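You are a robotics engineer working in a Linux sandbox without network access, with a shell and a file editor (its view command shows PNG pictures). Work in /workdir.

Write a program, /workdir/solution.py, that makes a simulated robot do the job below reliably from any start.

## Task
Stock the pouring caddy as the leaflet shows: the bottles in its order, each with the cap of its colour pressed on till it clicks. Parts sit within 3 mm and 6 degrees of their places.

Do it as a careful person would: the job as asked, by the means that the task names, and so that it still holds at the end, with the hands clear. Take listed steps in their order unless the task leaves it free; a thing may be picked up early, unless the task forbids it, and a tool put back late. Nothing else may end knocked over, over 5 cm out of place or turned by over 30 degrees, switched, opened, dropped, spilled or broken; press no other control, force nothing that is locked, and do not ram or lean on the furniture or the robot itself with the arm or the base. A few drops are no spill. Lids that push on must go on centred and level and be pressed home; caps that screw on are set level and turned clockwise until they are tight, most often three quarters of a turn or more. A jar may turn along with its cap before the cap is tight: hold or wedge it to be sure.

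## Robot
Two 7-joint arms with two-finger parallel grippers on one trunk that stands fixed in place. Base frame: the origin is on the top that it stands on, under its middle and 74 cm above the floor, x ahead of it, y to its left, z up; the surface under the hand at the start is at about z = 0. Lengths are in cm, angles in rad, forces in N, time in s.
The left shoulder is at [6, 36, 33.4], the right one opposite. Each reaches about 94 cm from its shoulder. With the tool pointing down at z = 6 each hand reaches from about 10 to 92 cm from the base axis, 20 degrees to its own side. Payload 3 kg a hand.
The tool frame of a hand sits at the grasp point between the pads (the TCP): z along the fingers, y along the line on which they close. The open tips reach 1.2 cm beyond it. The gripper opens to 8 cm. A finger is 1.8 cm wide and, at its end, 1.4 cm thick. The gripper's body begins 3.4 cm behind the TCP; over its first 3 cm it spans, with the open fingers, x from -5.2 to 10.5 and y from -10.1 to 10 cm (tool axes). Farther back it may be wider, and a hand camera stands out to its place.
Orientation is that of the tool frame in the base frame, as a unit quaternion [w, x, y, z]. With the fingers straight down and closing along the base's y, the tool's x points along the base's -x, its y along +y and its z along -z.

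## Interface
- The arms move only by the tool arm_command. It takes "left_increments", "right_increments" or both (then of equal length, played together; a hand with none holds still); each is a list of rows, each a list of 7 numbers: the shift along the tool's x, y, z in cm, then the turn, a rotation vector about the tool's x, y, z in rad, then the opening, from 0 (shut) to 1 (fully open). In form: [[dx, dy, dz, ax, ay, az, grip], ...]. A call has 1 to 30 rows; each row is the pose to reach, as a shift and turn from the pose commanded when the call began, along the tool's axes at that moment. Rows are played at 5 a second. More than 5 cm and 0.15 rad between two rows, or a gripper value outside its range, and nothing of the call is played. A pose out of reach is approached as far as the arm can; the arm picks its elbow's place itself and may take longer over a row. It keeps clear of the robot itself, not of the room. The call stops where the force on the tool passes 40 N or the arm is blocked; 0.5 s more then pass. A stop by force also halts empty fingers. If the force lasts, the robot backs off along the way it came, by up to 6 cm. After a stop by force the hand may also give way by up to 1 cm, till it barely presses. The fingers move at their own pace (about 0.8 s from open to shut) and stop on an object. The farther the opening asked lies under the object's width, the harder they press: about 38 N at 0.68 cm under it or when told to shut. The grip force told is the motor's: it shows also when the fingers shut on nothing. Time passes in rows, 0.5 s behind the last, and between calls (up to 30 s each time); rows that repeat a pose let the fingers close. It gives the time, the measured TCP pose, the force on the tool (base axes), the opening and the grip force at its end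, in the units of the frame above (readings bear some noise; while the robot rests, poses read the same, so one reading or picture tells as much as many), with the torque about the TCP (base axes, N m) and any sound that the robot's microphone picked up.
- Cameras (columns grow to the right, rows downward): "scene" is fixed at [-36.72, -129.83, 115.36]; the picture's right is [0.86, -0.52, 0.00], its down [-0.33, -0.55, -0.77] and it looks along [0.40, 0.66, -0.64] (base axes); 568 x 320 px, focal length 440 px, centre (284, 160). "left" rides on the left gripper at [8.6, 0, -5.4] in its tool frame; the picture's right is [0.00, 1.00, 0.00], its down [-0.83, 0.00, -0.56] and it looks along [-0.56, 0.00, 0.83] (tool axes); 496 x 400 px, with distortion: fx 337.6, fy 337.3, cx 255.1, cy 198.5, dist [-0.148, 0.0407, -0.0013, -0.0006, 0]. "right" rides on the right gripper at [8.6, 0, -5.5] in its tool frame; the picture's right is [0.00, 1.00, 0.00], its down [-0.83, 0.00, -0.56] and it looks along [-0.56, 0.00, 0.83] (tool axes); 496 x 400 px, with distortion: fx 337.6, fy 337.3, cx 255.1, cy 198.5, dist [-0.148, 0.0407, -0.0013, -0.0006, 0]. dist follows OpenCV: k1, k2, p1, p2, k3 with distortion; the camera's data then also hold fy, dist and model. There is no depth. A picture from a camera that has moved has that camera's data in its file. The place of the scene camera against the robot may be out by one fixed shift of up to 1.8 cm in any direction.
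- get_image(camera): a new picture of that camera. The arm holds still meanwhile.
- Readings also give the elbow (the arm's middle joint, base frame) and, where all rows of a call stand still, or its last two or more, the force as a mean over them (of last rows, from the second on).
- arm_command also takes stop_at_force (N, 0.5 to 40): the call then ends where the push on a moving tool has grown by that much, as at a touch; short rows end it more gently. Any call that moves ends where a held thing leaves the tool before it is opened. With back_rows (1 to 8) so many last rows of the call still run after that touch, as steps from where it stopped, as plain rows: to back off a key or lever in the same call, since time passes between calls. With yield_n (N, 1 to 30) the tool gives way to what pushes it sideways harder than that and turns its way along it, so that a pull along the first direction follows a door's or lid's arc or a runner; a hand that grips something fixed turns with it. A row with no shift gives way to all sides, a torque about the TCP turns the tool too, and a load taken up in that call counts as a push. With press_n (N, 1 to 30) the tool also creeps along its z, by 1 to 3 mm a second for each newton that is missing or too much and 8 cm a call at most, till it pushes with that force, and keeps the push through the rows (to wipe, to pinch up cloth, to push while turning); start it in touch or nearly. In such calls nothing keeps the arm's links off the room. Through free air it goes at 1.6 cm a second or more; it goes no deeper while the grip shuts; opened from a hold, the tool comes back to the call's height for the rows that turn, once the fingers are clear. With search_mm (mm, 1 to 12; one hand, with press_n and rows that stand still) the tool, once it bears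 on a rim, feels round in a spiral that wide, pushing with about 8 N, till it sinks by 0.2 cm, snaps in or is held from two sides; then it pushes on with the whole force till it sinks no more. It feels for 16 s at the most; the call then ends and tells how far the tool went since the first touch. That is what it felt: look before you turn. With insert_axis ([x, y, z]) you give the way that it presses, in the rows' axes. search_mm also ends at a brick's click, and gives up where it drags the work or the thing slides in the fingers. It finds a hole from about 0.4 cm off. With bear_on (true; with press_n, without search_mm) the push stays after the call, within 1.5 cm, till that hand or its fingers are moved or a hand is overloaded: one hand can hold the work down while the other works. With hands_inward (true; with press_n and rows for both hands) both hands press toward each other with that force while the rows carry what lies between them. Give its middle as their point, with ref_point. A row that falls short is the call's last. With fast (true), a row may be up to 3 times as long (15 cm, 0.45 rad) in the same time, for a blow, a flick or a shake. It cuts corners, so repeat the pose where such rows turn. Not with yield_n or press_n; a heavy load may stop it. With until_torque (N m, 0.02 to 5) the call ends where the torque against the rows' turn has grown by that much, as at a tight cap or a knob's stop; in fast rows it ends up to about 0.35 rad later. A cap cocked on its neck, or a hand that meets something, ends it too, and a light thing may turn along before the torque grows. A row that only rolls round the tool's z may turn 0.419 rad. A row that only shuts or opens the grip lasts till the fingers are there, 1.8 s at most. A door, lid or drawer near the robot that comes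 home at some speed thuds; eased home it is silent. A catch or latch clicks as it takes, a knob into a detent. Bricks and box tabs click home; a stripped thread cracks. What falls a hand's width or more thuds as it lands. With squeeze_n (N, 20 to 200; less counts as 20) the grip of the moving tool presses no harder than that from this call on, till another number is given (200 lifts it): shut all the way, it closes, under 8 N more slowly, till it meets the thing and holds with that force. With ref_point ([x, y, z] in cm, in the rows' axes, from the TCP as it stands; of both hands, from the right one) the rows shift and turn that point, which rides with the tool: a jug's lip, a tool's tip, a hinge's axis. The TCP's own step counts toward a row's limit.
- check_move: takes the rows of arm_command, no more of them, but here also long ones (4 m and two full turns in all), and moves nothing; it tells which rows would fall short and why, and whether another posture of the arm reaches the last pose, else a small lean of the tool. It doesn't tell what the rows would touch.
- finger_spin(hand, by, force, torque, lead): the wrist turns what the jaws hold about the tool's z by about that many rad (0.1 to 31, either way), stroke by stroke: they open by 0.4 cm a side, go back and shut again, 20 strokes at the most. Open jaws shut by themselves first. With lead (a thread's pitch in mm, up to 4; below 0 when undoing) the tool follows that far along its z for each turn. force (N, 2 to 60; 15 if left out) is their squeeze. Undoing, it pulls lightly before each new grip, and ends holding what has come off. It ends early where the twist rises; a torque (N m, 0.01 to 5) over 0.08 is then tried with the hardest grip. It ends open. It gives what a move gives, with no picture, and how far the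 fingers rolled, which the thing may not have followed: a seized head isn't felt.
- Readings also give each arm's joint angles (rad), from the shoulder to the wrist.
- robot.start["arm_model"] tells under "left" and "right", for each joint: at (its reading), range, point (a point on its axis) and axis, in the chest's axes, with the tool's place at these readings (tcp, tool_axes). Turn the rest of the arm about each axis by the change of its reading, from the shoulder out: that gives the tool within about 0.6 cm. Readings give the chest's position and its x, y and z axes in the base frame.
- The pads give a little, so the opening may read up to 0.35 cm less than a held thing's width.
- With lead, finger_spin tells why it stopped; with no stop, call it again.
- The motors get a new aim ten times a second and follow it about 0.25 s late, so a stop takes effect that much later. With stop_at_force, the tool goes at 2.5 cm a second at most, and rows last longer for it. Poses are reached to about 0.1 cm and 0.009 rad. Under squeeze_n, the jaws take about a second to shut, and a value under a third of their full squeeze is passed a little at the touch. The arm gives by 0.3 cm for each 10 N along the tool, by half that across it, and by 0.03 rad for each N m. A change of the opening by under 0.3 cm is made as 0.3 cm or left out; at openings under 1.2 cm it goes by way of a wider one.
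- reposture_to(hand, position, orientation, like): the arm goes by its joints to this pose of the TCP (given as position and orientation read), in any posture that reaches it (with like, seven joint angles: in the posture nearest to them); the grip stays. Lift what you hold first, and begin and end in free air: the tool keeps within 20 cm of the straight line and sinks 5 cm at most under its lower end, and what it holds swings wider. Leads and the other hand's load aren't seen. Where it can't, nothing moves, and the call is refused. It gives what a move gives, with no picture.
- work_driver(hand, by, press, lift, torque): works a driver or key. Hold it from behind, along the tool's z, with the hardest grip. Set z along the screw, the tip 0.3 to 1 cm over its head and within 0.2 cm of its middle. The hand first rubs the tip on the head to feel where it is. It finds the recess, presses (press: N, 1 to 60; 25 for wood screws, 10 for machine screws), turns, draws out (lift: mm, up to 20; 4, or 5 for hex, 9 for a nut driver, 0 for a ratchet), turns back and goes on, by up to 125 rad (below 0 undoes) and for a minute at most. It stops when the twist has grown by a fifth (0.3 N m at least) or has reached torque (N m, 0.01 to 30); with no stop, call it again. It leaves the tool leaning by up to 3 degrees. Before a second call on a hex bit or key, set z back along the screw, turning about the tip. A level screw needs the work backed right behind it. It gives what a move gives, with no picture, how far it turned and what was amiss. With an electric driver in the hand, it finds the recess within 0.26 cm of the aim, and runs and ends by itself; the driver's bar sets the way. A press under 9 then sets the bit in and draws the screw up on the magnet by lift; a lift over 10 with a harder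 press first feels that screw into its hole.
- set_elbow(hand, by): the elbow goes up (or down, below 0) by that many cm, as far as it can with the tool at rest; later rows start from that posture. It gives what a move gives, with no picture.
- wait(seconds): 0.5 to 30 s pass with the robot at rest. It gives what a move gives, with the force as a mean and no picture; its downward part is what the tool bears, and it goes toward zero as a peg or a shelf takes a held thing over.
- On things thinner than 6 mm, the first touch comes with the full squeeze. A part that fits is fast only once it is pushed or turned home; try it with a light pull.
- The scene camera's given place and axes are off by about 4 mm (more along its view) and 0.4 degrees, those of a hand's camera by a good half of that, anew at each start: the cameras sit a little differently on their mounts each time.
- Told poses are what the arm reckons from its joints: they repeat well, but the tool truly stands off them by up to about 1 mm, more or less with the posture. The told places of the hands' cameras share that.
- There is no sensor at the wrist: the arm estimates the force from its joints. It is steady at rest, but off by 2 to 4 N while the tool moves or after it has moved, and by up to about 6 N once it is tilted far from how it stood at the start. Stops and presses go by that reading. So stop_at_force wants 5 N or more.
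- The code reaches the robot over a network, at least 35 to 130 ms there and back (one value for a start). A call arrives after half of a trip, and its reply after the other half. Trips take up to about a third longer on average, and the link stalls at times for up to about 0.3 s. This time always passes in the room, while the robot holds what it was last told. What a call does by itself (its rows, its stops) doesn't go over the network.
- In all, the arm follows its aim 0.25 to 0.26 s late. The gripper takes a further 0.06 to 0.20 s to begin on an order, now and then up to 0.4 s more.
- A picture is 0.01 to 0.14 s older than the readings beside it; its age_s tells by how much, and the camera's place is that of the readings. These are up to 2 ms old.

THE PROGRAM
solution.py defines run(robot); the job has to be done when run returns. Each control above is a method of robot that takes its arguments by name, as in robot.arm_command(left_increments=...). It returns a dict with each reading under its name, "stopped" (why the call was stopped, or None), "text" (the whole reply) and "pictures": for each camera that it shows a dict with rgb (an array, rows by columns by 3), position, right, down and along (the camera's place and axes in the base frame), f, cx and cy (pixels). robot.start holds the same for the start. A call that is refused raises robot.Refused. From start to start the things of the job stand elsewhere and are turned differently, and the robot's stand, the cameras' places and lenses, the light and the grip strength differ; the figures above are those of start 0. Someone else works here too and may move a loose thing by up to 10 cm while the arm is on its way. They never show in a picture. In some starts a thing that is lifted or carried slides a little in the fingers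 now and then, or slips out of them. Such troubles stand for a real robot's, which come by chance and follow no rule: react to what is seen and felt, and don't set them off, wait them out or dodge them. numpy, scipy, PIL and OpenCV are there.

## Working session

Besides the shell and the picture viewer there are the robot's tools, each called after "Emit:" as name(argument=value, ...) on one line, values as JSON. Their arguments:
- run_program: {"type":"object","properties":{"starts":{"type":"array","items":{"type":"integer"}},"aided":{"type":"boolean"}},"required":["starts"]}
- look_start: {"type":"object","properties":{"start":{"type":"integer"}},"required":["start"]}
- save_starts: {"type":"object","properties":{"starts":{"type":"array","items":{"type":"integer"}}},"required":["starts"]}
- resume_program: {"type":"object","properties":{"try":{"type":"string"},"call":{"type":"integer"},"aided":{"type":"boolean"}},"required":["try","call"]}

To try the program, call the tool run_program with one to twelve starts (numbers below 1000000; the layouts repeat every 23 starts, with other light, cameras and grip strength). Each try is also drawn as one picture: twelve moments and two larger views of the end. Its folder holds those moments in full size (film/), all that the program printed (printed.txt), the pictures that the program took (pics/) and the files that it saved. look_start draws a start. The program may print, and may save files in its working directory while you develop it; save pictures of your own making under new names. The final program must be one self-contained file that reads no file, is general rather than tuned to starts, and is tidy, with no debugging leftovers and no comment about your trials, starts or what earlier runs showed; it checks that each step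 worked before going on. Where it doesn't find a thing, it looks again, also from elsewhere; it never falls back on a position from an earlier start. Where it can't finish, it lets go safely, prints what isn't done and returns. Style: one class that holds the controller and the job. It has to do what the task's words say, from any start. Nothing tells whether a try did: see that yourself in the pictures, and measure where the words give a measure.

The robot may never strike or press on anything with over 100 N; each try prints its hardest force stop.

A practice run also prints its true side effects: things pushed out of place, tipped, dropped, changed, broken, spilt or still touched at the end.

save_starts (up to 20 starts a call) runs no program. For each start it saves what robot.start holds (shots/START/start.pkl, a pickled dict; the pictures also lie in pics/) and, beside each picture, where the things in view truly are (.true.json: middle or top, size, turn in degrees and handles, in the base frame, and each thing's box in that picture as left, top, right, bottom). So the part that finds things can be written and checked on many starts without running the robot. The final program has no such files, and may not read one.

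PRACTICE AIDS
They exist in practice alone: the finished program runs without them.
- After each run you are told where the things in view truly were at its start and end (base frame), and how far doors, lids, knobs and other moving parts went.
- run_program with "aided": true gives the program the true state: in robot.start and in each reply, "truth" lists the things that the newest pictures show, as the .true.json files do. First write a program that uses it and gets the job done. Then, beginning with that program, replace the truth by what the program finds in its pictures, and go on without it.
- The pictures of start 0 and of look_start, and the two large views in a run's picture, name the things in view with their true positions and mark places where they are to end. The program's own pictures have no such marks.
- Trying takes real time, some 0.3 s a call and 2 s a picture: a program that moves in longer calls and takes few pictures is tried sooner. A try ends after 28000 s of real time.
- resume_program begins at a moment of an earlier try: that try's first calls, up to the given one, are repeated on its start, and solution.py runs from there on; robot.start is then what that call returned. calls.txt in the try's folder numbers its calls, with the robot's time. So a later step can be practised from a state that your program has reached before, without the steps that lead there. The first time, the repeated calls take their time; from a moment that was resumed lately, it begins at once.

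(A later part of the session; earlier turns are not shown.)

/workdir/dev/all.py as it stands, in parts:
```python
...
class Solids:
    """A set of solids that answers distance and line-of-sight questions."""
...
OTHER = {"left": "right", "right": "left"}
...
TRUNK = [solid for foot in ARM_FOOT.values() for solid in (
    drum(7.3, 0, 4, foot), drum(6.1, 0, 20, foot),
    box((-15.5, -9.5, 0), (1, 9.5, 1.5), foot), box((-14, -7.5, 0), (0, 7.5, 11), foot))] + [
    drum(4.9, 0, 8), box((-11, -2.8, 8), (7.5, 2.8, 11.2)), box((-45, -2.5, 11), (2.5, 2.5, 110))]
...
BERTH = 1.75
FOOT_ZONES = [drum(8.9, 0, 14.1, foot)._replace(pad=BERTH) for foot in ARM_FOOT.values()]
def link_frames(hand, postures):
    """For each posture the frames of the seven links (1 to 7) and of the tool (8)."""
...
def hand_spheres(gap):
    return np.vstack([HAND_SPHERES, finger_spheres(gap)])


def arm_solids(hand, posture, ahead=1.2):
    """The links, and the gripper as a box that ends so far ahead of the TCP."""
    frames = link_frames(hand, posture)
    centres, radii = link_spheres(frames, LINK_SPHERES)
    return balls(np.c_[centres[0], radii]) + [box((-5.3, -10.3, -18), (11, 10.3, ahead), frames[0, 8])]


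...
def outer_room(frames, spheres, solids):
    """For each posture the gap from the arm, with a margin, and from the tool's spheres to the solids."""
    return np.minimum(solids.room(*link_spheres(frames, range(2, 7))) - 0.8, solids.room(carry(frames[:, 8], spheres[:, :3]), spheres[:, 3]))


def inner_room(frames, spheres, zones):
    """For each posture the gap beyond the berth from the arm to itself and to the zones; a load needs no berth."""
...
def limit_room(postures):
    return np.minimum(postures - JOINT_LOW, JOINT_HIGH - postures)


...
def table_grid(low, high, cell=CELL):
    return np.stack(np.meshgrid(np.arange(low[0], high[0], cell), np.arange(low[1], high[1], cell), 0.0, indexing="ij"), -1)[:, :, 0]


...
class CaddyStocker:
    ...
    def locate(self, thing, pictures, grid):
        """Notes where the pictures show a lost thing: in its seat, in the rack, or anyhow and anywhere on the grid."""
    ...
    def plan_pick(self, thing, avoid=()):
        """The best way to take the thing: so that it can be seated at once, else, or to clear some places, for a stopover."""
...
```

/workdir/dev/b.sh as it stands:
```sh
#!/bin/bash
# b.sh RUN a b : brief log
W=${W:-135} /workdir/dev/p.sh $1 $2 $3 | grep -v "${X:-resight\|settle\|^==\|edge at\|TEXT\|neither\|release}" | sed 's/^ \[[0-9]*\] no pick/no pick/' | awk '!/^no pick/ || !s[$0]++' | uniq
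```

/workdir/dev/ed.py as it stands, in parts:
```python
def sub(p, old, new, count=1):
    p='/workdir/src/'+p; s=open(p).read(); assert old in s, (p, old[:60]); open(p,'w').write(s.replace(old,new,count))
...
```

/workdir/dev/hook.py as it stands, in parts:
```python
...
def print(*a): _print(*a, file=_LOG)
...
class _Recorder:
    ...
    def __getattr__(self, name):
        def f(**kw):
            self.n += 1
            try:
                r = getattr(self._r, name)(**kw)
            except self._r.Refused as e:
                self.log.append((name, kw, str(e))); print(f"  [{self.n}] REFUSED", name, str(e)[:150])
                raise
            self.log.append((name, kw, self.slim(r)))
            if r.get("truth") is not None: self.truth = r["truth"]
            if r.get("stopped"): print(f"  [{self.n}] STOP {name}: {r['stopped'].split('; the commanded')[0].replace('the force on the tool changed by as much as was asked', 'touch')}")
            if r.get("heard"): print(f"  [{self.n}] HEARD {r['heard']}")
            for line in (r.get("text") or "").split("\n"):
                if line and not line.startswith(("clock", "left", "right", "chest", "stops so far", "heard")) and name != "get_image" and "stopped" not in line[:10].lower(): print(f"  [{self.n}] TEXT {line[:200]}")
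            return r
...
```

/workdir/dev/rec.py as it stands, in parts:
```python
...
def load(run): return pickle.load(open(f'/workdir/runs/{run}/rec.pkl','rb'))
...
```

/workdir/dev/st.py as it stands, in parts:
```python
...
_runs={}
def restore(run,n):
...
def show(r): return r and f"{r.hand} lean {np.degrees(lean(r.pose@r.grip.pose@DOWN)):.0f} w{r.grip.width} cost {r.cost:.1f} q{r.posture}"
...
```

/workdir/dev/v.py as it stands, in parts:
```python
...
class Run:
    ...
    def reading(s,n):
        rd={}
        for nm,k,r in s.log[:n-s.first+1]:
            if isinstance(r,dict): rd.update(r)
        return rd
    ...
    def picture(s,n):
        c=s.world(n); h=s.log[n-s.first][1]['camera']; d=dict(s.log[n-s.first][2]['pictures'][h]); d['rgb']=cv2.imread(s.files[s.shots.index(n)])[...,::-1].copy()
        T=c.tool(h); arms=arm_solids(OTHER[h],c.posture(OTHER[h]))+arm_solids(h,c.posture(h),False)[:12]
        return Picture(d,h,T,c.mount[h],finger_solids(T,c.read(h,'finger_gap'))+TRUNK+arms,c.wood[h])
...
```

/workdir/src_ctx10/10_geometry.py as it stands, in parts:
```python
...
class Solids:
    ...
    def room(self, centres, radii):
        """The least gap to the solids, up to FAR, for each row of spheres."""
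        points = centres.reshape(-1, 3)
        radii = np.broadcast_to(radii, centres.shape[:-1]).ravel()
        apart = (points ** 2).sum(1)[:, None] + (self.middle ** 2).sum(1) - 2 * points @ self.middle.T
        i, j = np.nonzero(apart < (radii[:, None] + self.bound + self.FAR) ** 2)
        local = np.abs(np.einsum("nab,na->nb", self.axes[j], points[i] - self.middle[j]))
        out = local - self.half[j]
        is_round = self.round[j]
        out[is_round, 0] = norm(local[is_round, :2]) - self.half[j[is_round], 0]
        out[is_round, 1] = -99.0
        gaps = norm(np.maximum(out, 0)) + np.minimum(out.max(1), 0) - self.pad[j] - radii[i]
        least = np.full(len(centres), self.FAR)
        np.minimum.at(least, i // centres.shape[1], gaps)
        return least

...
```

```bash
cd /workdir; cat runs/022_start34/pics/000_scene.json | tr -d ' \n' | cut -c1-500; echo; cat runs/022_start36/pics/000_scene.json | tr -d ' \n' | cut -c1-400; echo; python3 - <<'EOF'
import json,glob,numpy as np
for f in sorted(glob.glob('/workdir/runs/022_start*/pics/000_scene.json')+glob.glob('/workdir/runs/018_start*/pics/000_scene.json')):
    d=json.load(open(f)); print(f.split('/')[3],np.round(d['position']),end='; ')
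EOF
```

```text
{"position":[-9.17,-0.55,87.33],"right":[-0.0796,-0.9968,0.0],"down":[-0.905,0.0723,-0.4192],"along":[0.4179,-0.0334,-0.9079],"f":218.7,"cx":284.0,"cy":160.0,"age_s":0.026}

{"position":[7.94,86.87,72.89],"right":[-0.9613,-0.2756,0.0],"down":[-0.1764,0.615,-0.7685],"along":[0.2118,-0.7388,-0.6398],"f":385.8,"cx":284.0,"cy":160.0,"age_s":0.032}

018_start0 [ -37. -130.  115.]; 018_start10 [  4. -11. 110.]; 018_start11 [  3.  -9. 107.]; 018_start14 [ -9.   5. 105.]; 018_start19 [  7.   7. 108.]; 018_start2 [  4. -12.  94.]; 018_start22 [  9. 128.  55.]; 018_start3 [-29. -33. 112.]; 018_start4 [11. 96. 80.]; 018_start7 [  0.   2. 108.]; 018_start8 [-1. 77. 63.]; 018_start9 [ -3. 134.  66.]; 022_start23 [  7. -89.  61.]; 022_start24 [ -1. -77.  65.]; 022_start27 [ 11. 118.  35.]; 022_start28 [ 0. 77. 77.]; 022_start29 [ 3. 90. 80.]; 022_start34 [-9. -1. 87.]; 022_start35 [  9.  -5. 108.]; 022_start36 [ 8. 87. 73.]; 022_start37 [  4. -83.  80.]; 022_start38 [ -5.   1. 102.]; 022_start42 [-19. -35.  80.]; 022_start45 [  3. 121.  66.]; 
```

View /workdir/runs/022_start34/film.png

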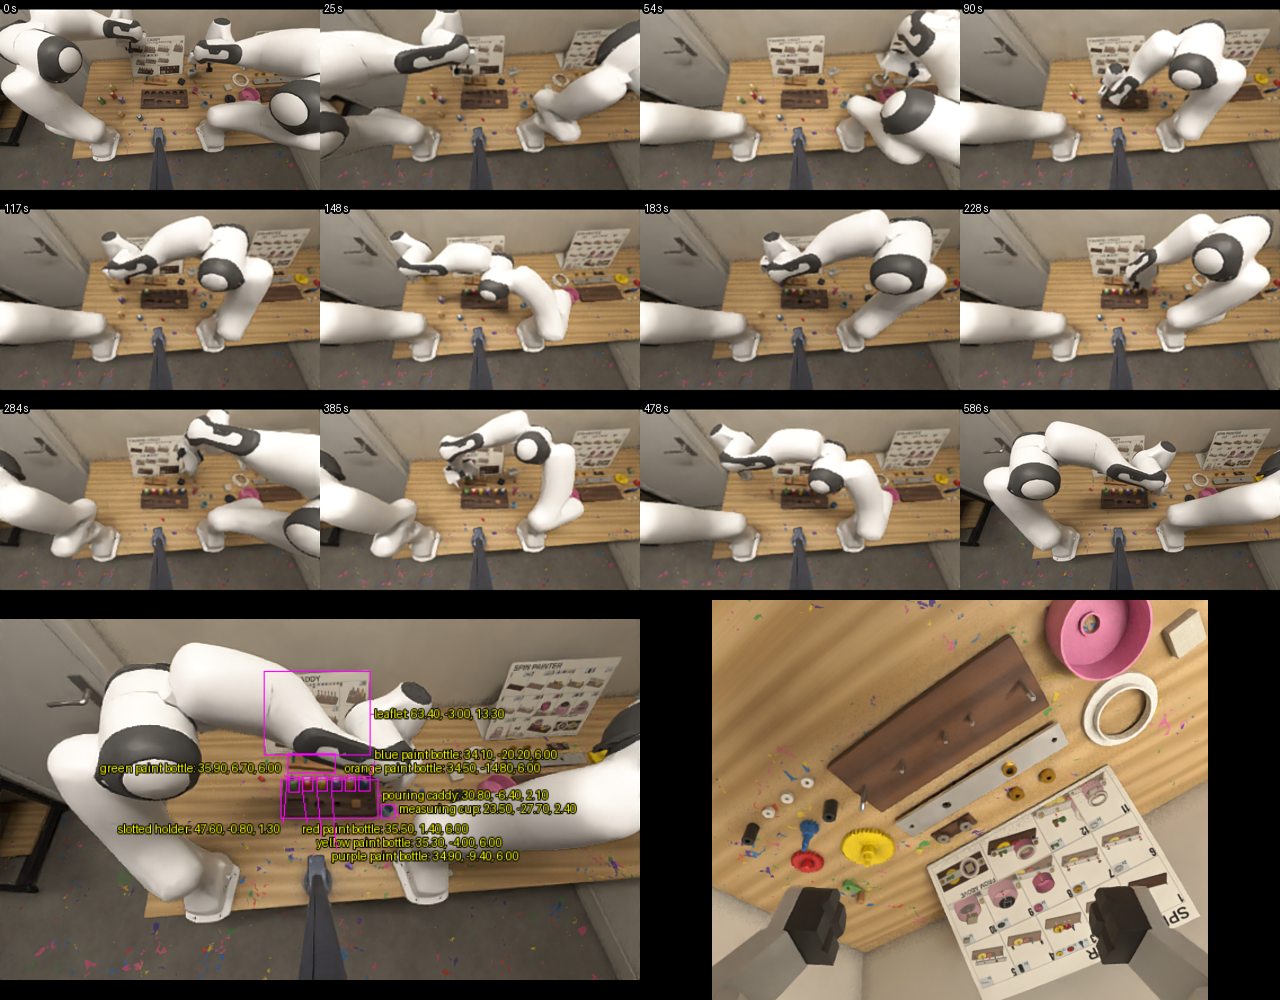

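Emit:
save_starts(starts=[34,500,501,502,503,504,505,506,507,508,509,510,511,512,513,514,515,516,517,518])

```text
shots/34: start.pkl, pics/000_scene.true.json, pics/000_right.true.json, pics/000_left.true.json
shots/500: start.pkl, pics/000_scene.true.json, pics/000_right.true.json, pics/000_left.true.json
shots/501: start.pkl, pics/000_scene.true.json, pics/000_right.true.json, pics/000_left.true.json
shots/502: start.pkl, pics/000_scene.true.json, pics/000_right.true.json, pics/000_left.true.json
shots/503: start.pkl, pics/000_scene.true.json, pics/000_right.true.json, pics/000_left.true.json
shots/504: start.pkl, pics/000_scene.true.json, pics/000_right.true.json, pics/000_left.true.json
shots/505: start.pkl, pics/000_scene.true.json, pics/000_right.true.json, pics/000_left.true.json
shots/506: start.pkl, pics/000_scene.true.json, pics/000_right.true.json, pics/000_left.true.json
shots/507: start.pkl, pics/000_scene.true.json, pics/000_right.true.json, pics/000_left.true.json
shots/508: start.pkl, pics/000_scene.true.json, pics/000_right.true.json, pics/000_left.true.json
shots/509: start.pkl, pics/000_scene.true.json, pics/000_right.true.json, pics/000_left.true.json
shots/510: start.pkl, pics/000_scene.true.json, pics/000_right.true.json, pics/000_left.true.json
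shots/511: start.pkl, pics/000_scene.true.json, pics/000_right.true.json, pics/000_left.true.json
shots/512: start.pkl, pics/000_scene.true.json, pics/000_right.true.json, pics/000_left.true.json
shots/513: start.pkl, pics/000_scene.true.json, pics/000_right.true.json, pics/000_left.true.json
shots/514: start.pkl, pics/000_scene.true.json, pics/000_right.true.json, pics/000_left.true.json
shots/515: start.pkl, pics/000_scene.true.json, pics/000_right.true.json, pics/000_left.true.json
shots/516: start.pkl, pics/000_scene.true.json, pics/000_right.true.json, pics/000_left.true.json
shots/517: start.pkl, pics/000_scene.true.json, pics/000_right.true.json, pics/000_left.true.json
shots/518: start.pkl, pics/000_scene.true.json, pics/000_right.true.json, pics/000_left.true.json
```

```bash
cd /workdir; sed -n 23,53p src/20_arms.py; sed -n '/^def outer_room/,/^def limit_room/p' src/20_arms.py; sed -n '/^def sides/,$p' src/40_vision.py
```

```text
def beads(start, end, radius, count):
    return [(*point, radius) for point in np.linspace(start, end, count)]


LINK_SPHERES = {
    1: [(0, 0, -15.9, 5.5), (0, 0, -11.2, 4.9), (0, -1.1, -6.4, 4.8), (0, -3.2, -2.1, 5.7), (0, -8, 1.5, 5.7), (0, -3, 0, 5.6)],
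    2: [(0, -1.7, 7.5, 6.1), (0, -3.4, 4.4, 6.0), (0, -7, 1.9, 5.8)] + beads((0, -11, 0), (0, -19, 0), 5.8, 3),
    3: beads((0, 0, -12), (0, 0, -8), 5.8, 2) + beads((3, 2, -4), (8.25, 6, 0), 5.8, 3),
    4: beads((0, 0, 6), (-5, 4, 2), 5.8, 3) + beads((-8.25, 8, 0), (-8.25, 12, 0), 5.8, 2),
    5: (beads((0, 0, -26), (0, 2, -20), 5.8, 3) + beads((0, 6, -16), (0, 6.3, -13), 4.2, 2)
        + beads((0, 6, -8.9), (0, 7.4, -4.6), 3.4, 2) + [(0, 4, 0, 5.1), (0, 8.1, 0.6, 4.8)]),
    6: [(-1.7, -1.2, 0.9, 5.2), (5, 0, 0, 5.3)] + beads((9, -2.9, 0), (8.4, 4.4, 0), 4.6, 3)}
HAND_SPHERES = np.array(
    beads((0, 0, -13.3), (0, 0, -16), 4.6, 2) + beads((0, -6.8, -12.7), (0, 6.8, -12.7), 2.2, 5)
    + [bead for z in (-5.8, -8.0, -10.0) for bead in beads((0, -8, z), (0, 8, z), 2.3, 9)]
    + [bead for x in (-1.1, 1.1) for bead in beads((x, -9.2, -4.45), (x, 9.2, -4.45), 1.05, 13)]
    + [bead for y in (-0.9, 0.9) for bead in beads((-4.3, y, -5.2), (-4.3, y, -7.4), 1.15, 3)]
    + beads((3.5, 0, -9.1), (7.2, 0, -7.6), 0.9, 3) + [(9.2, 0, -6.6, 2.1)])
FINGER_SPHERES = np.array(
    [(x, y, z, 0.48) for x in (-0.45, 0.45) for y in (0.48, 0.95) for z in (0.72, -0.05)]
    + [(x, 0.7, 1.1, 0.1) for x in (-0.8, 0.8)]
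    + [(x, y, z, r) for x in (-0.4, 0.4) for y, z, r in ((1.4, -1.0, 0.6), (1.9, -1.9, 0.7))] + [(0, 1.8, -2.8, 1.0)])
# The arms' feet and columns, and the camera mast between them.
TRUNK = [solid for foot in ARM_FOOT.values() for solid in (
    drum(7.3, 0, 4, foot), drum(6.1, 0, 20, foot),
    box((-15.5, -9.5, 0), (1, 9.5, 1.5), foot), box((-14, -7.5, 0), (0, 7.5, 11), foot))] + [
    drum(4.9, 0, 8), box((-11, -2.8, 8), (7.5, 2.8, 11.2)), box((-45, -2.5, 11), (2.5, 2.5, 110))]
# The robot will not bring a hand or a link within this berth of its other links, or of a zone round each foot.
BERTH = 1.75
FOOT_ZONES = [drum(8.9, 0, 14.1, foot)._replace(pad=BERTH) for foot in ARM_FOOT.values()]

def outer_room(frames, spheres, solids):
    """For each posture the gap from the arm, with a margin, and from the tool's spheres to the solids."""
    return np.minimum(solids.room(*link_spheres(frames, range(2, 7))) - 0.8, solids.room(carry(frames[:, 8], spheres[:, :3]), spheres[:, 3]))


def inner_room(frames, spheres, zones):
    """For each posture the gap beyond the berth from the arm to itself and to the zones; a load needs no berth."""
    bare = len(HAND_SPHERES) + 2 * len(FINGER_SPHERES)
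    (upper, upper_radii), (wrist, wrist_radii) = link_spheres(frames, (1, 2)), link_spheres(frames, (5, 6))
    gripper, radii = carry(frames[:, 8], spheres[:, :3]), spheres[:, 3] + BERTH * (np.arange(len(spheres)) < bare)
    far, far_radii = np.hstack([wrist[:, 3:], gripper]), np.r_[wrist_radii[3:] + BERTH, radii]
    return np.min([sphere_gap(far, far_radii, upper, upper_radii), sphere_gap(gripper[:, 7:], spheres[7:, 3], wrist[:, :5], wrist_radii[:5]),
                   zones.room(gripper[:, :bare], spheres[:bare, 3]), zones.room(*link_spheres(frames, range(3, 7)))], axis=0)


def arm_room(hand, postures, spheres, solids, zones=None):
    """For each posture the room to spare; that toward the robot's own berth counts double, since it does no harm to meet it."""
    frames = link_frames(hand, postures)
    return np.minimum(outer_room(frames, spheres, solids), 2 * inner_room(frames, spheres, zones) if zones else np.inf)


def limit_room(postures):
def sides(right, left):
    """Solids for what may stand beside the stretch of table that has been seen."""
    return [box((CLEAR_AHEAD, left, 0), (200, 200, 200)), box((-100, max(left + 15, CLEAR_ASIDE), 0), (200, 200, 200)),
            box((CLEAR_AHEAD, -200, 0), (200, right, 200)), box((-100, -200, 0), (200, min(right - 15, -CLEAR_ASIDE), 200))]


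def chart_table(pictures, grid, solids):
    """From where the table's wood shows: its free cells, and solids for the walls and for strange things."""
    wood = colour_map(pictures, "wood", grid, 0, [solid._replace(pad=1.5) for solid in solids])
    speck = disc(9)
    low, high = np.percentile(grid[ndimage.binary_opening(wood > 0.5, speck)], (0.05, 99.95), axis=0)
    table = ((grid >= low) & (grid <= high)).all(-1)
    labels, count = ndimage.label(ndimage.binary_opening(table & (wood < 0.5), speck))
    room = [box((high[0], -200, 0), (200, 200, 200)), *sides(low[1], high[1])]
    for label in range(1, count + 1):
        middle, size, degrees = cv2.minAreaRect(np.float32(grid[labels == label][:, :2]))
        if (labels == label).sum() * CELL ** 2 > 15:
            room.append(Solid(shift(*middle, 3) @ turn("z", np.radians(degrees)), np.array([*size, 6]) / 2, False, 0.7))
    return table & np.isfinite(wood) & (labels == 0), room
```

```bash
cd /workdir/dev; export OMP_NUM_THREADS=1 OPENBLAS_NUM_THREADS=1; rm -rf ../shots/5??; python3 build.py final >/dev/null; sed -n 1,45p v.py; cat > t73.py <<'EOF'
from st import *
import resource
def rss(): return resource.getrusage(resource.RUSAGE_SELF).ru_maxrss//1024
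c=restore('022_start45',182); R=__import__('st')._runs['022_start45']; print('base',rss())
ns=[n for n,_ in R.notes if 182<n<215][:3]; P=[R.picture(n) for n in ns]; t=c.stock[5]; print(ns,t,rss())
t.pose=None; place=c.last_seen[t][:2]; t0=time.process_time()
c.locate(t,P,table_grid(place-24,place+24)); print(t.pose is not None and t.middle,rss(),time.process_time()-t0)
t0=time.process_time(); print(show(c.plan_pick(c.stock[6])),rss(),time.process_time()-t0)
EOF
python3 t73.py
```

```text
"v.py RUN a:b|i,j cols scale [crop=x0,y0,x1,y1] [draw] : montage of a run's pictures -> pics/m.png"
from lib import *
import os
class Run:
    def __init__(s,name):
        s.dir=sorted(glob.glob(f'/workdir/runs/{name}'))[-1]; d=pickle.load(open(s.dir+'/rec.pkl','rb')); s.log,s.first,s.notes,s.states=d['log'],d['first'],dict(d['notes']),d['states']
        s.files=sorted((f for f in glob.glob(s.dir+'/pics/*.png') if not os.path.basename(f).startswith('000')),key=lambda f:int(os.path.basename(f).split('_')[0]))
        s.shots=[i+s.first for i,(n,k,r) in enumerate(s.log) if n=='get_image']; s.files=s.files[-len(s.shots):]
    def reading(s,n):
        rd={}
        for nm,k,r in s.log[:n-s.first+1]:
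            if isinstance(r,dict): rd.update(r)
        return rd
    def world(s,n):
        st=s.notes[n]; c=CaddyStocker(type('R',(),dict(start=s.reading(n))))
        for t,(p,b) in zip(c.things,st['things']): t.pose,t.base=p,None if b is None else c.things[b]
        c.mount,c.wood=st['mount'],st['wood']; c.load=st['load'] and Load(c.things[st['load'][0]],st['load'][1],Grip(*st['load'][2]))
        for h in HANDS: c.opening[h]=float(c.read(h,'finger_gap'))
        return c
    def picture(s,n):
        c=s.world(n); h=s.log[n-s.first][1]['camera']; d=dict(s.log[n-s.first][2]['pictures'][h]); d['rgb']=cv2.imread(s.files[s.shots.index(n)])[...,::-1].copy()
        T=c.tool(h); arms=arm_solids(OTHER[h],c.posture(OTHER[h]))+arm_solids(h,c.posture(h),False)[:12]
        return Picture(d,h,T,c.mount[h],finger_solids(T,c.read(h,'finger_gap'))+TRUNK+arms,c.wood[h])
    def truth(s,n): return s.log[n-s.first][2].get('truth')
    def pick(s,spec):
        if ':' in spec: a,b=map(int,spec.split(':')); return [n for n in s.shots if a<=n<=b]
        return [min(s.shots,key=lambda n:abs(n-int(k))) for k in spec.split(',')]
if __name__=='__main__':
    R=Run(sys.argv[1]); ims=[]; sc=float(sys.argv[4]); o=dict((a+'=').split('=')[:2] for a in sys.argv[5:])
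    for n in R.pick(sys.argv[2]):
        P=R.picture(n); c=R.world(n)
        T=[t for t in c.things if t.pose is not None and t is not c.leaflet]+([c.held()] if c.load and c.load.hand==P.hand else []) if 'draw' in o else []
        im=cv2.resize(P.data['rgb'],None,fx=sc,fy=sc,interpolation=cv2.INTER_CUBIC if sc>1 else cv2.INTER_AREA)
        for t in T:
            if P.shows(t.probes).any():
                pts=outline(P,t,c.solids(t))[0]
                for u in (P.project(pts)+.5)*sc-.5 if len(pts) else []: cv2.circle(im,tuple(np.int32(u*16)),10,(0,255,0),-1,shift=4)
        im=np.ascontiguousarray(im[::-1,::-1])
        if 'crop' in o: x0,y0,x1,y1=(int(int(v)*sc) for v in o['crop'].split(',')); im=im[y0:y1,x0:x1].copy()
        cv2.putText(im,str(n),(3,14),0,.5,(255,0,0),1); ims.append(im)
    mont(ims,int(sys.argv[3]),'/workdir/pics/m.png',1)
base 138Traceback (most recent call last):
  File "/workdir/dev/t73.py", line 5, in <module>
    ns=[n for n,_ in R.notes if 182<n<215][:3]; P=[R.picture(n) for n in ns]; t=c.stock[5]; print(ns,t,rss())
              ^^^
TypeError: cannot unpack non-iterable int object
```

```bash
cd /workdir/dev; export OMP_NUM_THREADS=1 OPENBLAS_NUM_THREADS=1; sed -i 's/for n,_ in R.notes/for n in R.notes/' t73.py; sed -i 's/arm_solids(OTHER\[h\],c.posture(OTHER\[h\]))+arm_solids(h,c.posture(h),False)/arm_solids(OTHER[h],c.posture(OTHER[h]),-3.4)+arm_solids(h,c.posture(h))/' v.py; python3 t73.py; sed -n 1,20p ../src/10_geometry.py
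```

```text
base 138
[188, 192, 195] blue bottle 142
[10.96 69.18  4.9 ] 464 9.382915161
right lean 0 w1.7 cost 5.2 q[ 1.09  0.47  0.11  1.91 -0.07  0.76 -1.09] 464 1.5773758289999993
"""Stocks the pouring caddy as its leaflet shows.

Lengths are in cm, angles in rad, forces in N. A pose is a 4 x 4 matrix. The file has four
layers: rigid motions and solids, the arms' geometry, the kit's shapes with the vision that
fits them to pictures, and the class that drives the robot through the job.
"""
import heapq
import itertools
from collections import defaultdict, namedtuple
from contextlib import suppress
from dataclasses import dataclass, field, replace
from functools import cached_property, lru_cache

import cv2
import numpy as np
from scipy import ndimage
from scipy.spatial.transform import Rotation

# ------------------------------------------------------------------ rigid motions and solids
```

```bash
cd /workdir; cat > /tmp/e.py <<'EOF'
from ed import *
sub('10_geometry.py','''        points = centres.reshape(-1, 3)
        radii = np''','''        if centres.size > 40000 and len(centres) > 1:
            return np.concatenate([self.room(half, radii) for half in np.array_split(centres, 2)])
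        points = centres.reshape(-1, 3)
        radii = np''')
EOF
cd dev; PYTHONPATH=. python3 /tmp/e.py; python3 build.py final >/dev/null; OMP_NUM_THREADS=1 python3 t73.py; cd ..; sed -i 's/if line and not line.startswith(("clock",/if line and not line.startswith(("head pan", "clock",/' dev/hook.py; X='^==\|TEXT\|neither\|release' W=175 dev/b.sh 022_start24 183 225; echo ...;  X='^==\|TEXT\|neither\|release' W=175 dev/b.sh 022_start24 665 790
```

```text
base 138
[188, 192, 195] blue bottle 142
[10.96 69.18  4.9 ] 211 8.92969162
right lean 0 w1.7 cost 5.2 q[ 1.09  0.47  0.11  1.91 -0.07  0.76 -1.09] 211 1.5660732999999993
 [183] settle x0 miss [0.02 -0.02 0.01] rot [-0.13 0. 0.09] 
 [189] seated blue bottle True [0.18 0.17 0.08] [0.05 -0.08 -0. -0.37 -0.23 -0. ] blue bottle err [0.05 -0.06 0. ] tilt 0
 [192] resight green cap 0.56 d [0. -0.29 -0.07 -3.01 0. -0. ]
 [192] face green cap [0. -0.16] lean 90 -> 90 
 [192] pick green cap [54.23 -30.88 0.85] left lean 43 w2.8 cost 8.3
 [197] resight green cap 0.34 d [0. 0.14 0.14 -0.54 0. -0. ]
 [198] SHORT [0.89 0.36 -0.56 -0.01 0.01 -0. ] [1.06 1.1 -0.1 1.22 -1.08 0.49 -1.43]
green cap: the left arm falls short
 [199] SHORT [-0.77 -0.32 0.63 0.01 -0.01 0.01] [1.03 0.89 -0.05 1.37 -1.03 0.55 -1.54]
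 [200] pick green cap [54.17 -30.69 0.85] left lean 46 w2.8 cost 8.5
 [204] resight green cap 0.35 d [0. -0.03 -0. -0.46 -0. -0. ]
 [205] STOP row 8 (left hand): the arm was blocked (forearm on something outside)
green cap: row 8 (left hand): the arm was blocked (forearm on something outside)
 [206] STOP row 2 (left hand): the arm was blocked (forearm on something outside)
 [207] pick green cap [54.16 -30.71 0.85] left lean 27 w2.8 cost 8.2
 [210] resight green cap 0.46 d [0. -0.01 0.11 -2.19 0. -0. ]
 [213] resight green cap 0.41 d [0. -0.04 -0.07 -0.14 0. -0. ]
 [214] settle x0 miss [-0.06 -0. -0.02] rot [-0.25 0.21 0.14] 
 [216] put stopover [28.8 37.49 0.85] cost 12.2
 [222] aim [0.11 0.31 0.35] gap 1.63 dgrip [0. 0. -0.] [0. 0. -0.] dhost None 
 [225] aim [0.1 0.18 0.18] gap 1.63 dgrip [0. 0. -0.] [0. 0. -0.] dhost None 
...
 [665] aim [0.75 0.77 0.77] gap 0.24 dgrip [-0. -0. -0.] [-0.05 -0.26 -0.01] dhost [-0.01 -0. 0.01] teal divider err [-0.03 0.03 0.03] tilt 0 white split cup err [-0. 0.03 0.0
 [668] settle x1 miss [0.02 -0.03 0.01] rot [0.12 0.08 0.09] 
 [669] edge at [-0.32 -0. -0.14] [-0. 9.4 -0.2] lag [-0.07 0.02 -0.03] F [0.99 0.91 0.3 ]
 [670] edge at [0.18 -0.04 -0.14] [-0.1 9.4 -0. ] lag [-0.07 -0.02 -0.03] F [0.59 0.91 -0.1 ]
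 [671] edge at [-0.07 -0.02 -0.85] [-0.1 0.1 -0. ] lag [-0.09 0.01 0.06] F [0.59 0.51 -0.8 ]
 [677] seated teal divider True [0.64 0.5 0.35] [0. 0.02 0. -0.07 0.02 -0.13] teal divider err [-0.06 0.01 -0.1 ] tilt 0
 [677] pick black canvas [41.76 -24.66 0.9 ] right lean 0 w5 cost 0.9
 [680] resight black canvas 0.56 d [0. 0.02 0. 0. 0. 0.22]
 [683] resight black canvas 0.66 d [-0.04 0.02 0. 0. 0. -0.25]
 [684] settle x0 miss [-0.01 -0.04 -0.01] rot [0. -0. -0.02] black canvas err [0.03 0.08 -0. ] tilt 0
 [686] put seat [27.39 -10.39 3.2 ] cost 3.5
 [689] REFUSED reposture_to it found no way there; nothing moved
 [695] resight brown caddy 0.06 d [-0.05 -0.09 0. 0. 0. 0.87]
 [695] resight brown caddy 0.07 d [-0.49 0.73 0. 0. 0. 7.27]
black canvas: the brown caddy is no longer where it was
 [707] locate brown caddy None False cpu 2
 [717] locate brown caddy None False cpu 3
 [727] locate brown caddy None False cpu 3
 [733] REFUSED reposture_to it found no way there; nothing moved
 [744] locate brown caddy None False cpu 3
 [755] locate brown caddy None False cpu 1
 [761] locate brown caddy None False cpu 2
 [771] locate brown caddy None False cpu 2
 [781] locate brown caddy None False cpu 2
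black canvas: the brown caddy was not found
Traceback (most recent call last):
 File "solution.py", line 2152, in run
 c.work()
 ~~~~~~^^
 File "solution.py", line 2145, in work
 super().work()
 ~~~~~~~~~~~~^^
 File "solution.py", line 1943, in work
 self.put_in(thing)
 ~~~~~~~~~~~^^^^^^^
 File "solution.py", line 2140, in put_in
 if _ONLY is None or i in _ONLY: super().put_in(thing)
 ~~~~~~~~~~~~~~^^^^^^^
 File "solution.py", line 1915, in put_in
 self.let_go()
 ~~~~~~~~~~~^^
 File "solution.py", line 1814, in let_go
 poses = [shift(*place) @ turn("z", angle) @ centred for place in self.free_places(thing)[:4] for angle in around(4)]
 ~~~~~~~~~~~~~~~~^^^^^^^
 File "solution.py", line 1592, in free_places
 order = np.argsort(0.5 * norm(places - self.caddy.middle) - 4 * clearance + np.abs(places[:, 0] - 35))
 ^^^^^^^^^^^^^^^^^
 File "solution.py", line 573, in middle
 return carry(self.pose, [self.shape.middle])[0]
 ~~~~~^^^^^^^^^^^^^^^^^^^^^^^^^^^^^^^^
 File "solution.py", line 65, in carry
 return np.asarray(points, float) @ np.swapaxes(pose[..., :3, :3], -1, -2) + pose[..., None, :3, 3]
 ~~~~^^^^^^^^^^^^^
TypeError: 'NoneType' object is not subscriptable
```

```bash
cd /workdir/dev; export OMP_NUM_THREADS=1; cat q.py | head -20; python3 - <<'EOF'
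from v import *
R=Run('022_start24')
for n in list(range(203,208))+list(range(684,696)):
    nm,kw,r=R.log[n]
    if nm=='get_image': 
        t=[x for x in r.get('truth') or [] if 'caddy' in x['name']]; print(n,nm,t and t[0]['centre']); continue
    h='left' if n<300 else 'right'
    if isinstance(r,str): print(n,nm,'REFUSED like',np.array(kw['like']),np.array(kw['position'])); continue
    t=[x for x in r.get('truth') or [] if 'caddy' in x['name']]
    print(n,nm,kw.get('hand') or [k for k in kw if 'incr' in k],np.array(r[h+'_position']),np.array(r[h+'_joint angles']),'F',np.array(r[h+'_wrist_force']),t and t[0]['centre'], np.array(kw.get('like',[])))
print(R.reading(205)['right_joint angles'], R.reading(690)['left_joint angles'])
EOF
python3 v.py 022_start24 204,683,695,707 4 0.7 draw
```

```text
"q.py RUN a:b : per-call joints, tcp and text"
from v import *
R=Run(sys.argv[1]); a,b=map(int,sys.argv[2].split(':'))
for n in range(a,b+1):
    nm,kw,r=R.log[n-R.first]
    if nm in('get_image','wait'): continue
    h=[x for x in HANDS if x+'_increments' in kw or kw.get('hand')==x][0]; rows=kw.get(h+'_increments',[])
    if isinstance(r,str): print(n,h[0],'REFUSED',np.array(kw.get('like',0))); continue
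    extra=[l[:150] for l in r['text'].split('\n') if not l.startswith(('left_','right_','clock','chest','stops so'))]
    print(n,h[0],nm[:4],len(rows) or np.array(kw['like']),np.array(r[h+'_position']).round(1),np.array(r[h+'_joint angles']),*extra)
203 wait [] [ 52.11 -30.05  14.43] [ 1.34  0.91 -0.47  1.47 -0.68  0.31 -1.7 ] F [-1.9  0.8  2.6] [30.9, -0.4, 2.1] []
204 get_image [30.9, -0.4, 2.1]
205 arm_command ['left_increments'] [ 52.44 -30.54   7.27] [ 1.33  1.09 -0.5   1.37 -0.68  0.24 -1.61] F [-2.7  1.6  1.4] [30.9, -0.4, 2.1] []
206 arm_command ['left_increments'] [ 52.38 -30.5    7.29] [ 1.34  1.08 -0.51  1.37 -0.68  0.24 -1.61] F [-1.1 -0.2  3.5] [30.9, -0.4, 2.1] []
207 arm_command ['left_increments'] [ 52.36 -30.48   7.25] [ 1.34  1.08 -0.5   1.37 -0.68  0.24 -1.61] F [-1.4  0.3  2.6] [30.9, -0.4, 2.1] []
684 arm_command ['right_increments'] [ 41.74 -25.78   1.71] [ 0.4   0.35 -0.05  2.75  0.3   0.05 -1.51] F [-0.6 -1.1 -1.1] [30.9, -0.4, 2.1] []
685 arm_command ['right_increments'] [ 41.74 -25.78   1.71] [ 0.4   0.35 -0.05  2.75  0.29  0.05 -1.51] F [-0.6 -1.3 -1.1] [30.9, -0.4, 2.1] []
686 arm_command ['right_increments'] [ 41.69 -25.9   15.4 ] [ 0.52 -0.18 -0.27  2.81 -0.1   0.5  -1.23] F [-2.2 -0.6 -2.2] [30.9, -0.4, 2.1] []
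687 reposture_to right [ 46.16 -24.97  17.22] [-0.03 -0.09  0.36  2.64 -0.4   0.65 -0.34] F [-1.7 -0.5  0. ] [30.9, -0.4, 2.1] [-0.05 -0.09  0.38  2.63 -0.39  0.66 -0.34]
688 reposture_to right [ 51.17 -22.53  20.13] [-0.56  0.01  0.97  2.45 -0.7   0.81  0.55] F [1.6 0.5 0.9] [30.9, -0.4, 2.1] [-0.62  0.    1.03  2.45 -0.69  0.81  0.54]
689 reposture_to REFUSED like [-1.19  0.09  1.67  2.27 -0.99  0.97  1.43] [ 57.52 -19.61  28.79]
690 arm_command ['right_increments'] [ 53.16 -21.55  22.2 ] [-0.54  0.02  0.97  2.4  -0.77  0.85  0.82] F [-1.5 -0.8 -1.1] [30.9, -0.4, 2.1] []
691 arm_command ['right_increments'] [ 55.31 -20.61  24.9 ] [-0.52  0.02  0.97  2.34 -0.85  0.89  1.11] F [-0.8 -1.7 -1.3] [30.9, -0.4, 2.1] []
692 arm_command ['right_increments'] [ 57.48 -19.63  28.85] [-0.51 -0.02  0.96  2.29 -0.88  0.88  1.37] F [ 0.  -1.2 -0.3] [30.9, -0.4, 2.1] []
693 reposture_to right [ 26.18 -10.43  15.49] [-1.2   0.72  1.87  2.87 -1.01  0.83  1.6 ] F [ 0.  -1.  -0.3] [27.6, 0.1, 2.1] [-1.19  0.72  1.87  2.87 -1.02  0.83  1.61]
694 wait [] [ 26.22 -10.42  15.48] [-1.2   0.72  1.87  2.87 -1.01  0.83  1.6 ] F [-0.3 -0.8 -0.4] [27.6, 0.1, 2.1] []
695 get_image [27.6, 0.1, 2.1]
[-0.012, -0.188, -1.391, 1.901, 0.01, 1.302, -0.808] [-1.304, -0.101, 0.002, 1.901, 0.003, 1.3, -0.801]
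```

View /workdir/pics/m.png

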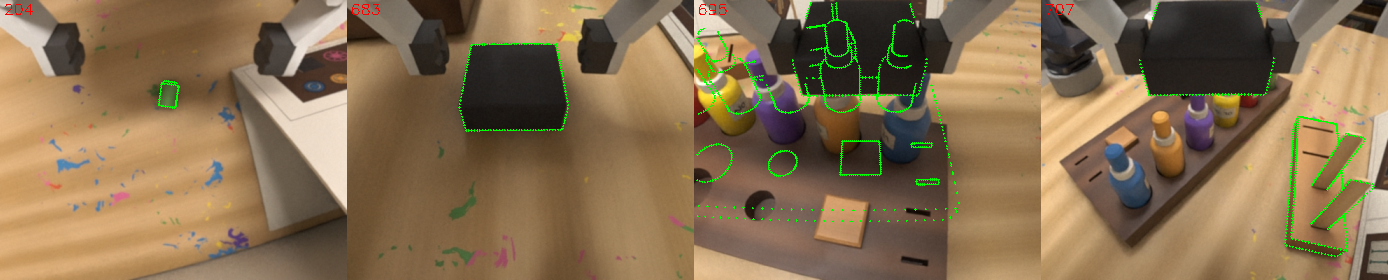

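```bash
cd /workdir/dev; export OMP_NUM_THREADS=1; cat > t74.py <<'EOF'
from v import *
import collections
rows=[];tot=0
for d in sorted(glob.glob('/workdir/runs/022_start*')+glob.glob('/workdir/runs/021_start*')):
    try: log=pickle.load(open(d+'/rec.pkl','rb'))['log']
    except Exception: continue
    rd={}
    for n,(nm,kw,r) in enumerate(log):
        if nm=='reposture_to':
            h=kw['hand']; rows.append((d.split('/')[-1],n,h,np.array(rd[h+'_joint angles']),np.array(kw['like']),np.array(rd[OTHER[h]+'_joint angles']),r if isinstance(r,str) else None, None if isinstance(r,str) else np.array(r[h+'_joint angles'])))
        if isinstance(r,dict): rd.update(r)
pickle.dump(rows,open('/workdir/pics/repost.pkl','wb'))
print(len(rows),collections.Counter(r[6] for r in rows))
dev=np.array([np.abs(r[7]-r[4]).max() for r in rows if not r[6]]); print('dev pct',np.percentile(dev,[50,90,97,99,100]))
rng=np.random.default_rng(0); ref=[r for r in rows if r[6]]
for k in rng.permutation(len(ref))[:36]:
    d,n,h,a,b,o,why,_=ref[k]; path=np.linspace(a,b,12)
    z=Solids(FOOT_ZONES+[s._replace(pad=s.pad+BERTH) for s in arm_solids(OTHER[h],o)]); F=link_frames(h,path); sp=hand_spheres(4)
    print(d[4:].replace('start',''),n,h[0],a.round(1),b.round(1),f"in {inner_room(F,sp,z).min():.1f} mast {outer_room(F,sp,Solids(TRUNK[-3:])).min():.1f} lim {limit_room(path).min():.2f} z {F[:,8,2,3].min():.0f}",why[:14])
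EOF
python3 t74.py
```

```text
3798 Counter({None: 3726, 'it found no way there; nothing moved': 72})
dev pct [0.02 0.07 0.15 0.48 2.23]
28 445 l [ 2.1  0.  -2.2  2.8 -1.7 -0.1 -3.3] [ 0.8  0.3 -0.8  2.6 -2.6 -0.4 -2.6] in 5.0 mast 4.2 lim 0.13 z 9 it found no wa
27 908 r [ 1.2  1.1 -0.1  0.8 -0.2  1.2 -1.9] [ 1.   0.9 -0.1  0.8  0.4  1.3  0.9] in 5.0 mast 4.2 lim 0.31 z 19 it found no wa
13 145 r [-0.1 -0.2  1.2  2.7  0.1 -0.2  0.1] [-0.3 -0.2  1.3  2.6 -0.4 -0.2  0.5] in 2.7 mast 3.5 lim 0.36 z 27 it found no wa
29 761 l [ 0.6 -0.5 -1.8  2.3 -1.5  0.9  0.9] [ 0.1 -1.  -1.8  3.  -1.7  1.   0.7] in 3.9 mast 4.2 lim 0.07 z 4 it found no wa
24 689 r [-0.6  0.   1.   2.5 -0.7  0.8  0.6] [-1.2  0.1  1.7  2.3 -1.   1.   1.4] in 5.0 mast 4.2 lim 0.58 z 20 it found no wa
45 1753 l [ 0.2 -0.5 -0.8  2.9 -0.9  0.7 -1.4] [ 0.3 -0.5 -1.3  2.9 -1.6  0.7  0.4] in 4.4 mast 4.2 lim 0.10 z 12 it found no wa
37 519 l [ 0.5 -0.4 -0.1  1.8 -0.2  1.1 -1.1] [ 0.2 -1.  -0.3  1.9 -0.6  1.1 -0.9] in 5.0 mast 4.2 lim 0.71 z 71 it found no wa
28 285 l [ 1.1 -1.5 -1.5  2.8 -1.8  1.5  1.8] [ 1.2 -1.6 -1.9  2.9 -1.9  1.6  1. ] in 4.7 mast 4.2 lim 0.08 z 5 it found no wa
8 344 l [ 0.3 -0.1  0.8  2.3 -2.3 -0.2  0.3] [ 0.8 -0.1 -0.   2.4 -1.7  0.1 -0.3] in 5.0 mast 4.2 lim 0.33 z 29 it found no wa
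28 745 l [ 1.6  0.  -0.7  1.7  0.6 -0.2 -1.1] [ 0.7 -0.1  0.3  2.1  0.6  0.4 -1.9] in 5.0 mast 4.2 lim 0.34 z 46 it found no wa
28 570 l [ 2.4 -0.2 -2.5  2.9 -1.1  0.1 -1.4] [ 1.7  0.  -1.7  2.8 -1.9 -0.2 -0.5] in 5.0 mast 4.2 lim 0.08 z 5 it found no wa
28 574 l [ 2.3  0.  -2.4  2.8 -1.7 -0.2 -0.7] [ 1.   0.3 -0.9  2.6 -2.6 -0.5  0.4] in 5.0 mast 4.2 lim 0.11 z 11 it found no wa
13 143 r [-0.1 -0.2  1.2  2.7  0.1 -0.2  0.1] [-0.2 -0.1  1.5  2.5  0.7 -0.2 -0.4] in 2.0 mast 2.2 lim 0.36 z 27 it found no wa
45 1352 l [ 0.7 -0.5 -1.4  2.2 -0.9  1.  -0.6] [ 0.1 -1.  -1.1  2.9 -1.4  1.1  0.1] in 3.8 mast 4.2 lim 0.08 z 20 it found no wa
35 237 r [0.9 0.6 0.4 1.9 0.2 1.3 0.5] [ 0.5  1.   0.8  1.2  0.1  1.5 -1.1] in 1.4 mast 4.2 lim 0.73 z 11 it found no wa
28 441 l [ 2.1 -0.2 -2.3  2.9 -1.2  0.2 -3.5] [ 1.5  0.  -1.6  2.7 -1.9 -0.1 -3. ] in 5.0 mast 4.2 lim 0.13 z 6 it found no wa
28 268 l [ 1.7 -0.1 -1.7  2.9 -0.7  0.1  0.7] [ 1.6 -0.6 -1.8  2.9 -1.2  0.6  0.9] in 3.8 mast 4.2 lim 0.10 z 7 it found no wa
28 567 l [ 1.4 -0.7 -1.6  2.4 -1.9  1.2 -1.4] [ 1.4 -1.3 -1.9  2.9 -1.8  1.2 -1.2] in 5.0 mast 4.2 lim 0.13 z 5 it found no wa
27 860 l [-1.8 -0.5  0.8  2.6  0.7 -0.2 -1.6] [-1.4 -0.1  0.9  2.6  2.1 -0.4 -2.6] in 5.0 mast 4.2 lim 0.20 z 22 it found no wa
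28 214 l [-1.3 -0.2  1.   2.5  0.3  1.4 -0. ] [-1.1  0.2  1.8  2.1 -0.2  2.1  1.1] in 5.0 mast 4.2 lim 0.38 z 22 it found no wa
9 459 r [ 0.6  1.   0.8  1.3 -0.6  0.5 -3.3] [1.  0.8 0.4 1.  0.1 1.2 0.7] in 5.0 mast 4.2 lim 0.35 z 24 it found no wa
45 931 l [-2.6  1.2  1.8  2.6 -1.7  1.7  0.4] [-2.7  1.6  1.8  2.9 -1.3  1.6  0.2] in 2.8 mast 4.2 lim 0.12 z 19 it found no wa
13 139 r [-0.1 -0.3  1.3  2.8  0.2 -0.1  0.2] [-0.2 -0.1  1.3  2.6  0.1 -0.2  0.1] in 2.0 mast 3.2 lim 0.24 z 22 it found no wa
45 1764 l [-2.4  0.4  1.8  2.4 -2.   1.   0.7] [-2.7  1.   1.7  2.9 -1.7  1.2  0.4] in 3.3 mast 4.2 lim 0.09 z 12 it found no wa
45 1356 l [-0.  -0.8 -0.9  3.  -1.3  0.9  0.1] [ 0.1 -1.  -1.1  2.9 -1.4  1.1  0.1] in 3.8 mast 4.2 lim 0.07 z 20 it found no wa
42 541 r [-1.1 -0.   1.3  2.4 -0.7  1.  -2.4] [-1.6  0.6  1.9  2.7 -0.6  1.  -2.4] in 5.0 mast 4.2 lim 0.37 z 16 it found no wa
9 498 r [ 0.8 -0.6 -0.1  1.1 -0.2  1.1  0.3] [ 0.8 -1.3 -0.4  1.  -0.5  0.9 -0.1] in 5.0 mast 4.2 lim 0.41 z 100 it found no wa
24 733 r [-0.5  0.3  1.5  2.5 -0.2  1.5 -2.4] [-0.4 -0.5  1.1  2.5  0.7  1.9 -1.6] in 5.0 mast 4.2 lim 0.49 z 18 it found no wa
29 151 l [ 0.3 -1.1 -0.7  2.8 -0.3  1.5  0.5] [ 0.5 -1.4 -1.5  2.8 -0.7  1.9  1.1] in 0.8 mast 4.2 lim 0.18 z 19 it found no wa
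28 273 l [ 1.6 -1.2 -1.4  2.5 -1.5  1.3  1.5] [ 1.3 -1.5 -1.9  2.9 -1.8  1.4  1.9] in 5.0 mast 4.2 lim 0.12 z 5 it found no wa
37 599 l [ 1.   1.1  0.5  0.8 -0.5  1.3 -1.2] [ 1.1  0.6  0.2  1.6 -0.2  1.   0. ] in 2.7 mast 4.0 lim 0.38 z 19 it found no wa
27 855 l [-1.4 -0.3  0.5  2.6  0.9  0.1 -1.3] [-1.5 -0.4  0.6  2.4  1.5 -0.4 -2.4] in 5.0 mast 4.2 lim 0.21 z 35 it found no wa
28 549 l [-2.2  1.1  1.5  2.8 -1.7  0.7 -1.5] [-1.8  1.5  1.3  2.9 -1.8  1.4 -2.1] in 5.0 mast 4.2 lim 0.12 z 5 it found no wa
13 141 r [-0.1 -0.2  1.3  2.7  0.1 -0.2  0.1] [-0.3 -0.1  1.3  2.6 -0.3 -0.2  0.4] in 2.0 mast 3.5 lim 0.36 z 27 it found no wa
13 132 l [-0.9 -0.1  1.5  2.2 -0.8  1.8 -1.9] [-1.4  0.3  1.9  2.5 -0.8  1.5 -2. ] in 5.0 mast 4.2 lim 0.56 z 24 it found no wa
28 534 l [-0.6  0.1  1.6  2.3 -1.2  0.9 -1. ] [-1.5  0.6  1.2  2.9 -1.6  0.6 -1.2] in 5.0 mast 4.2 lim 0.14 z 5 it found no wa
```

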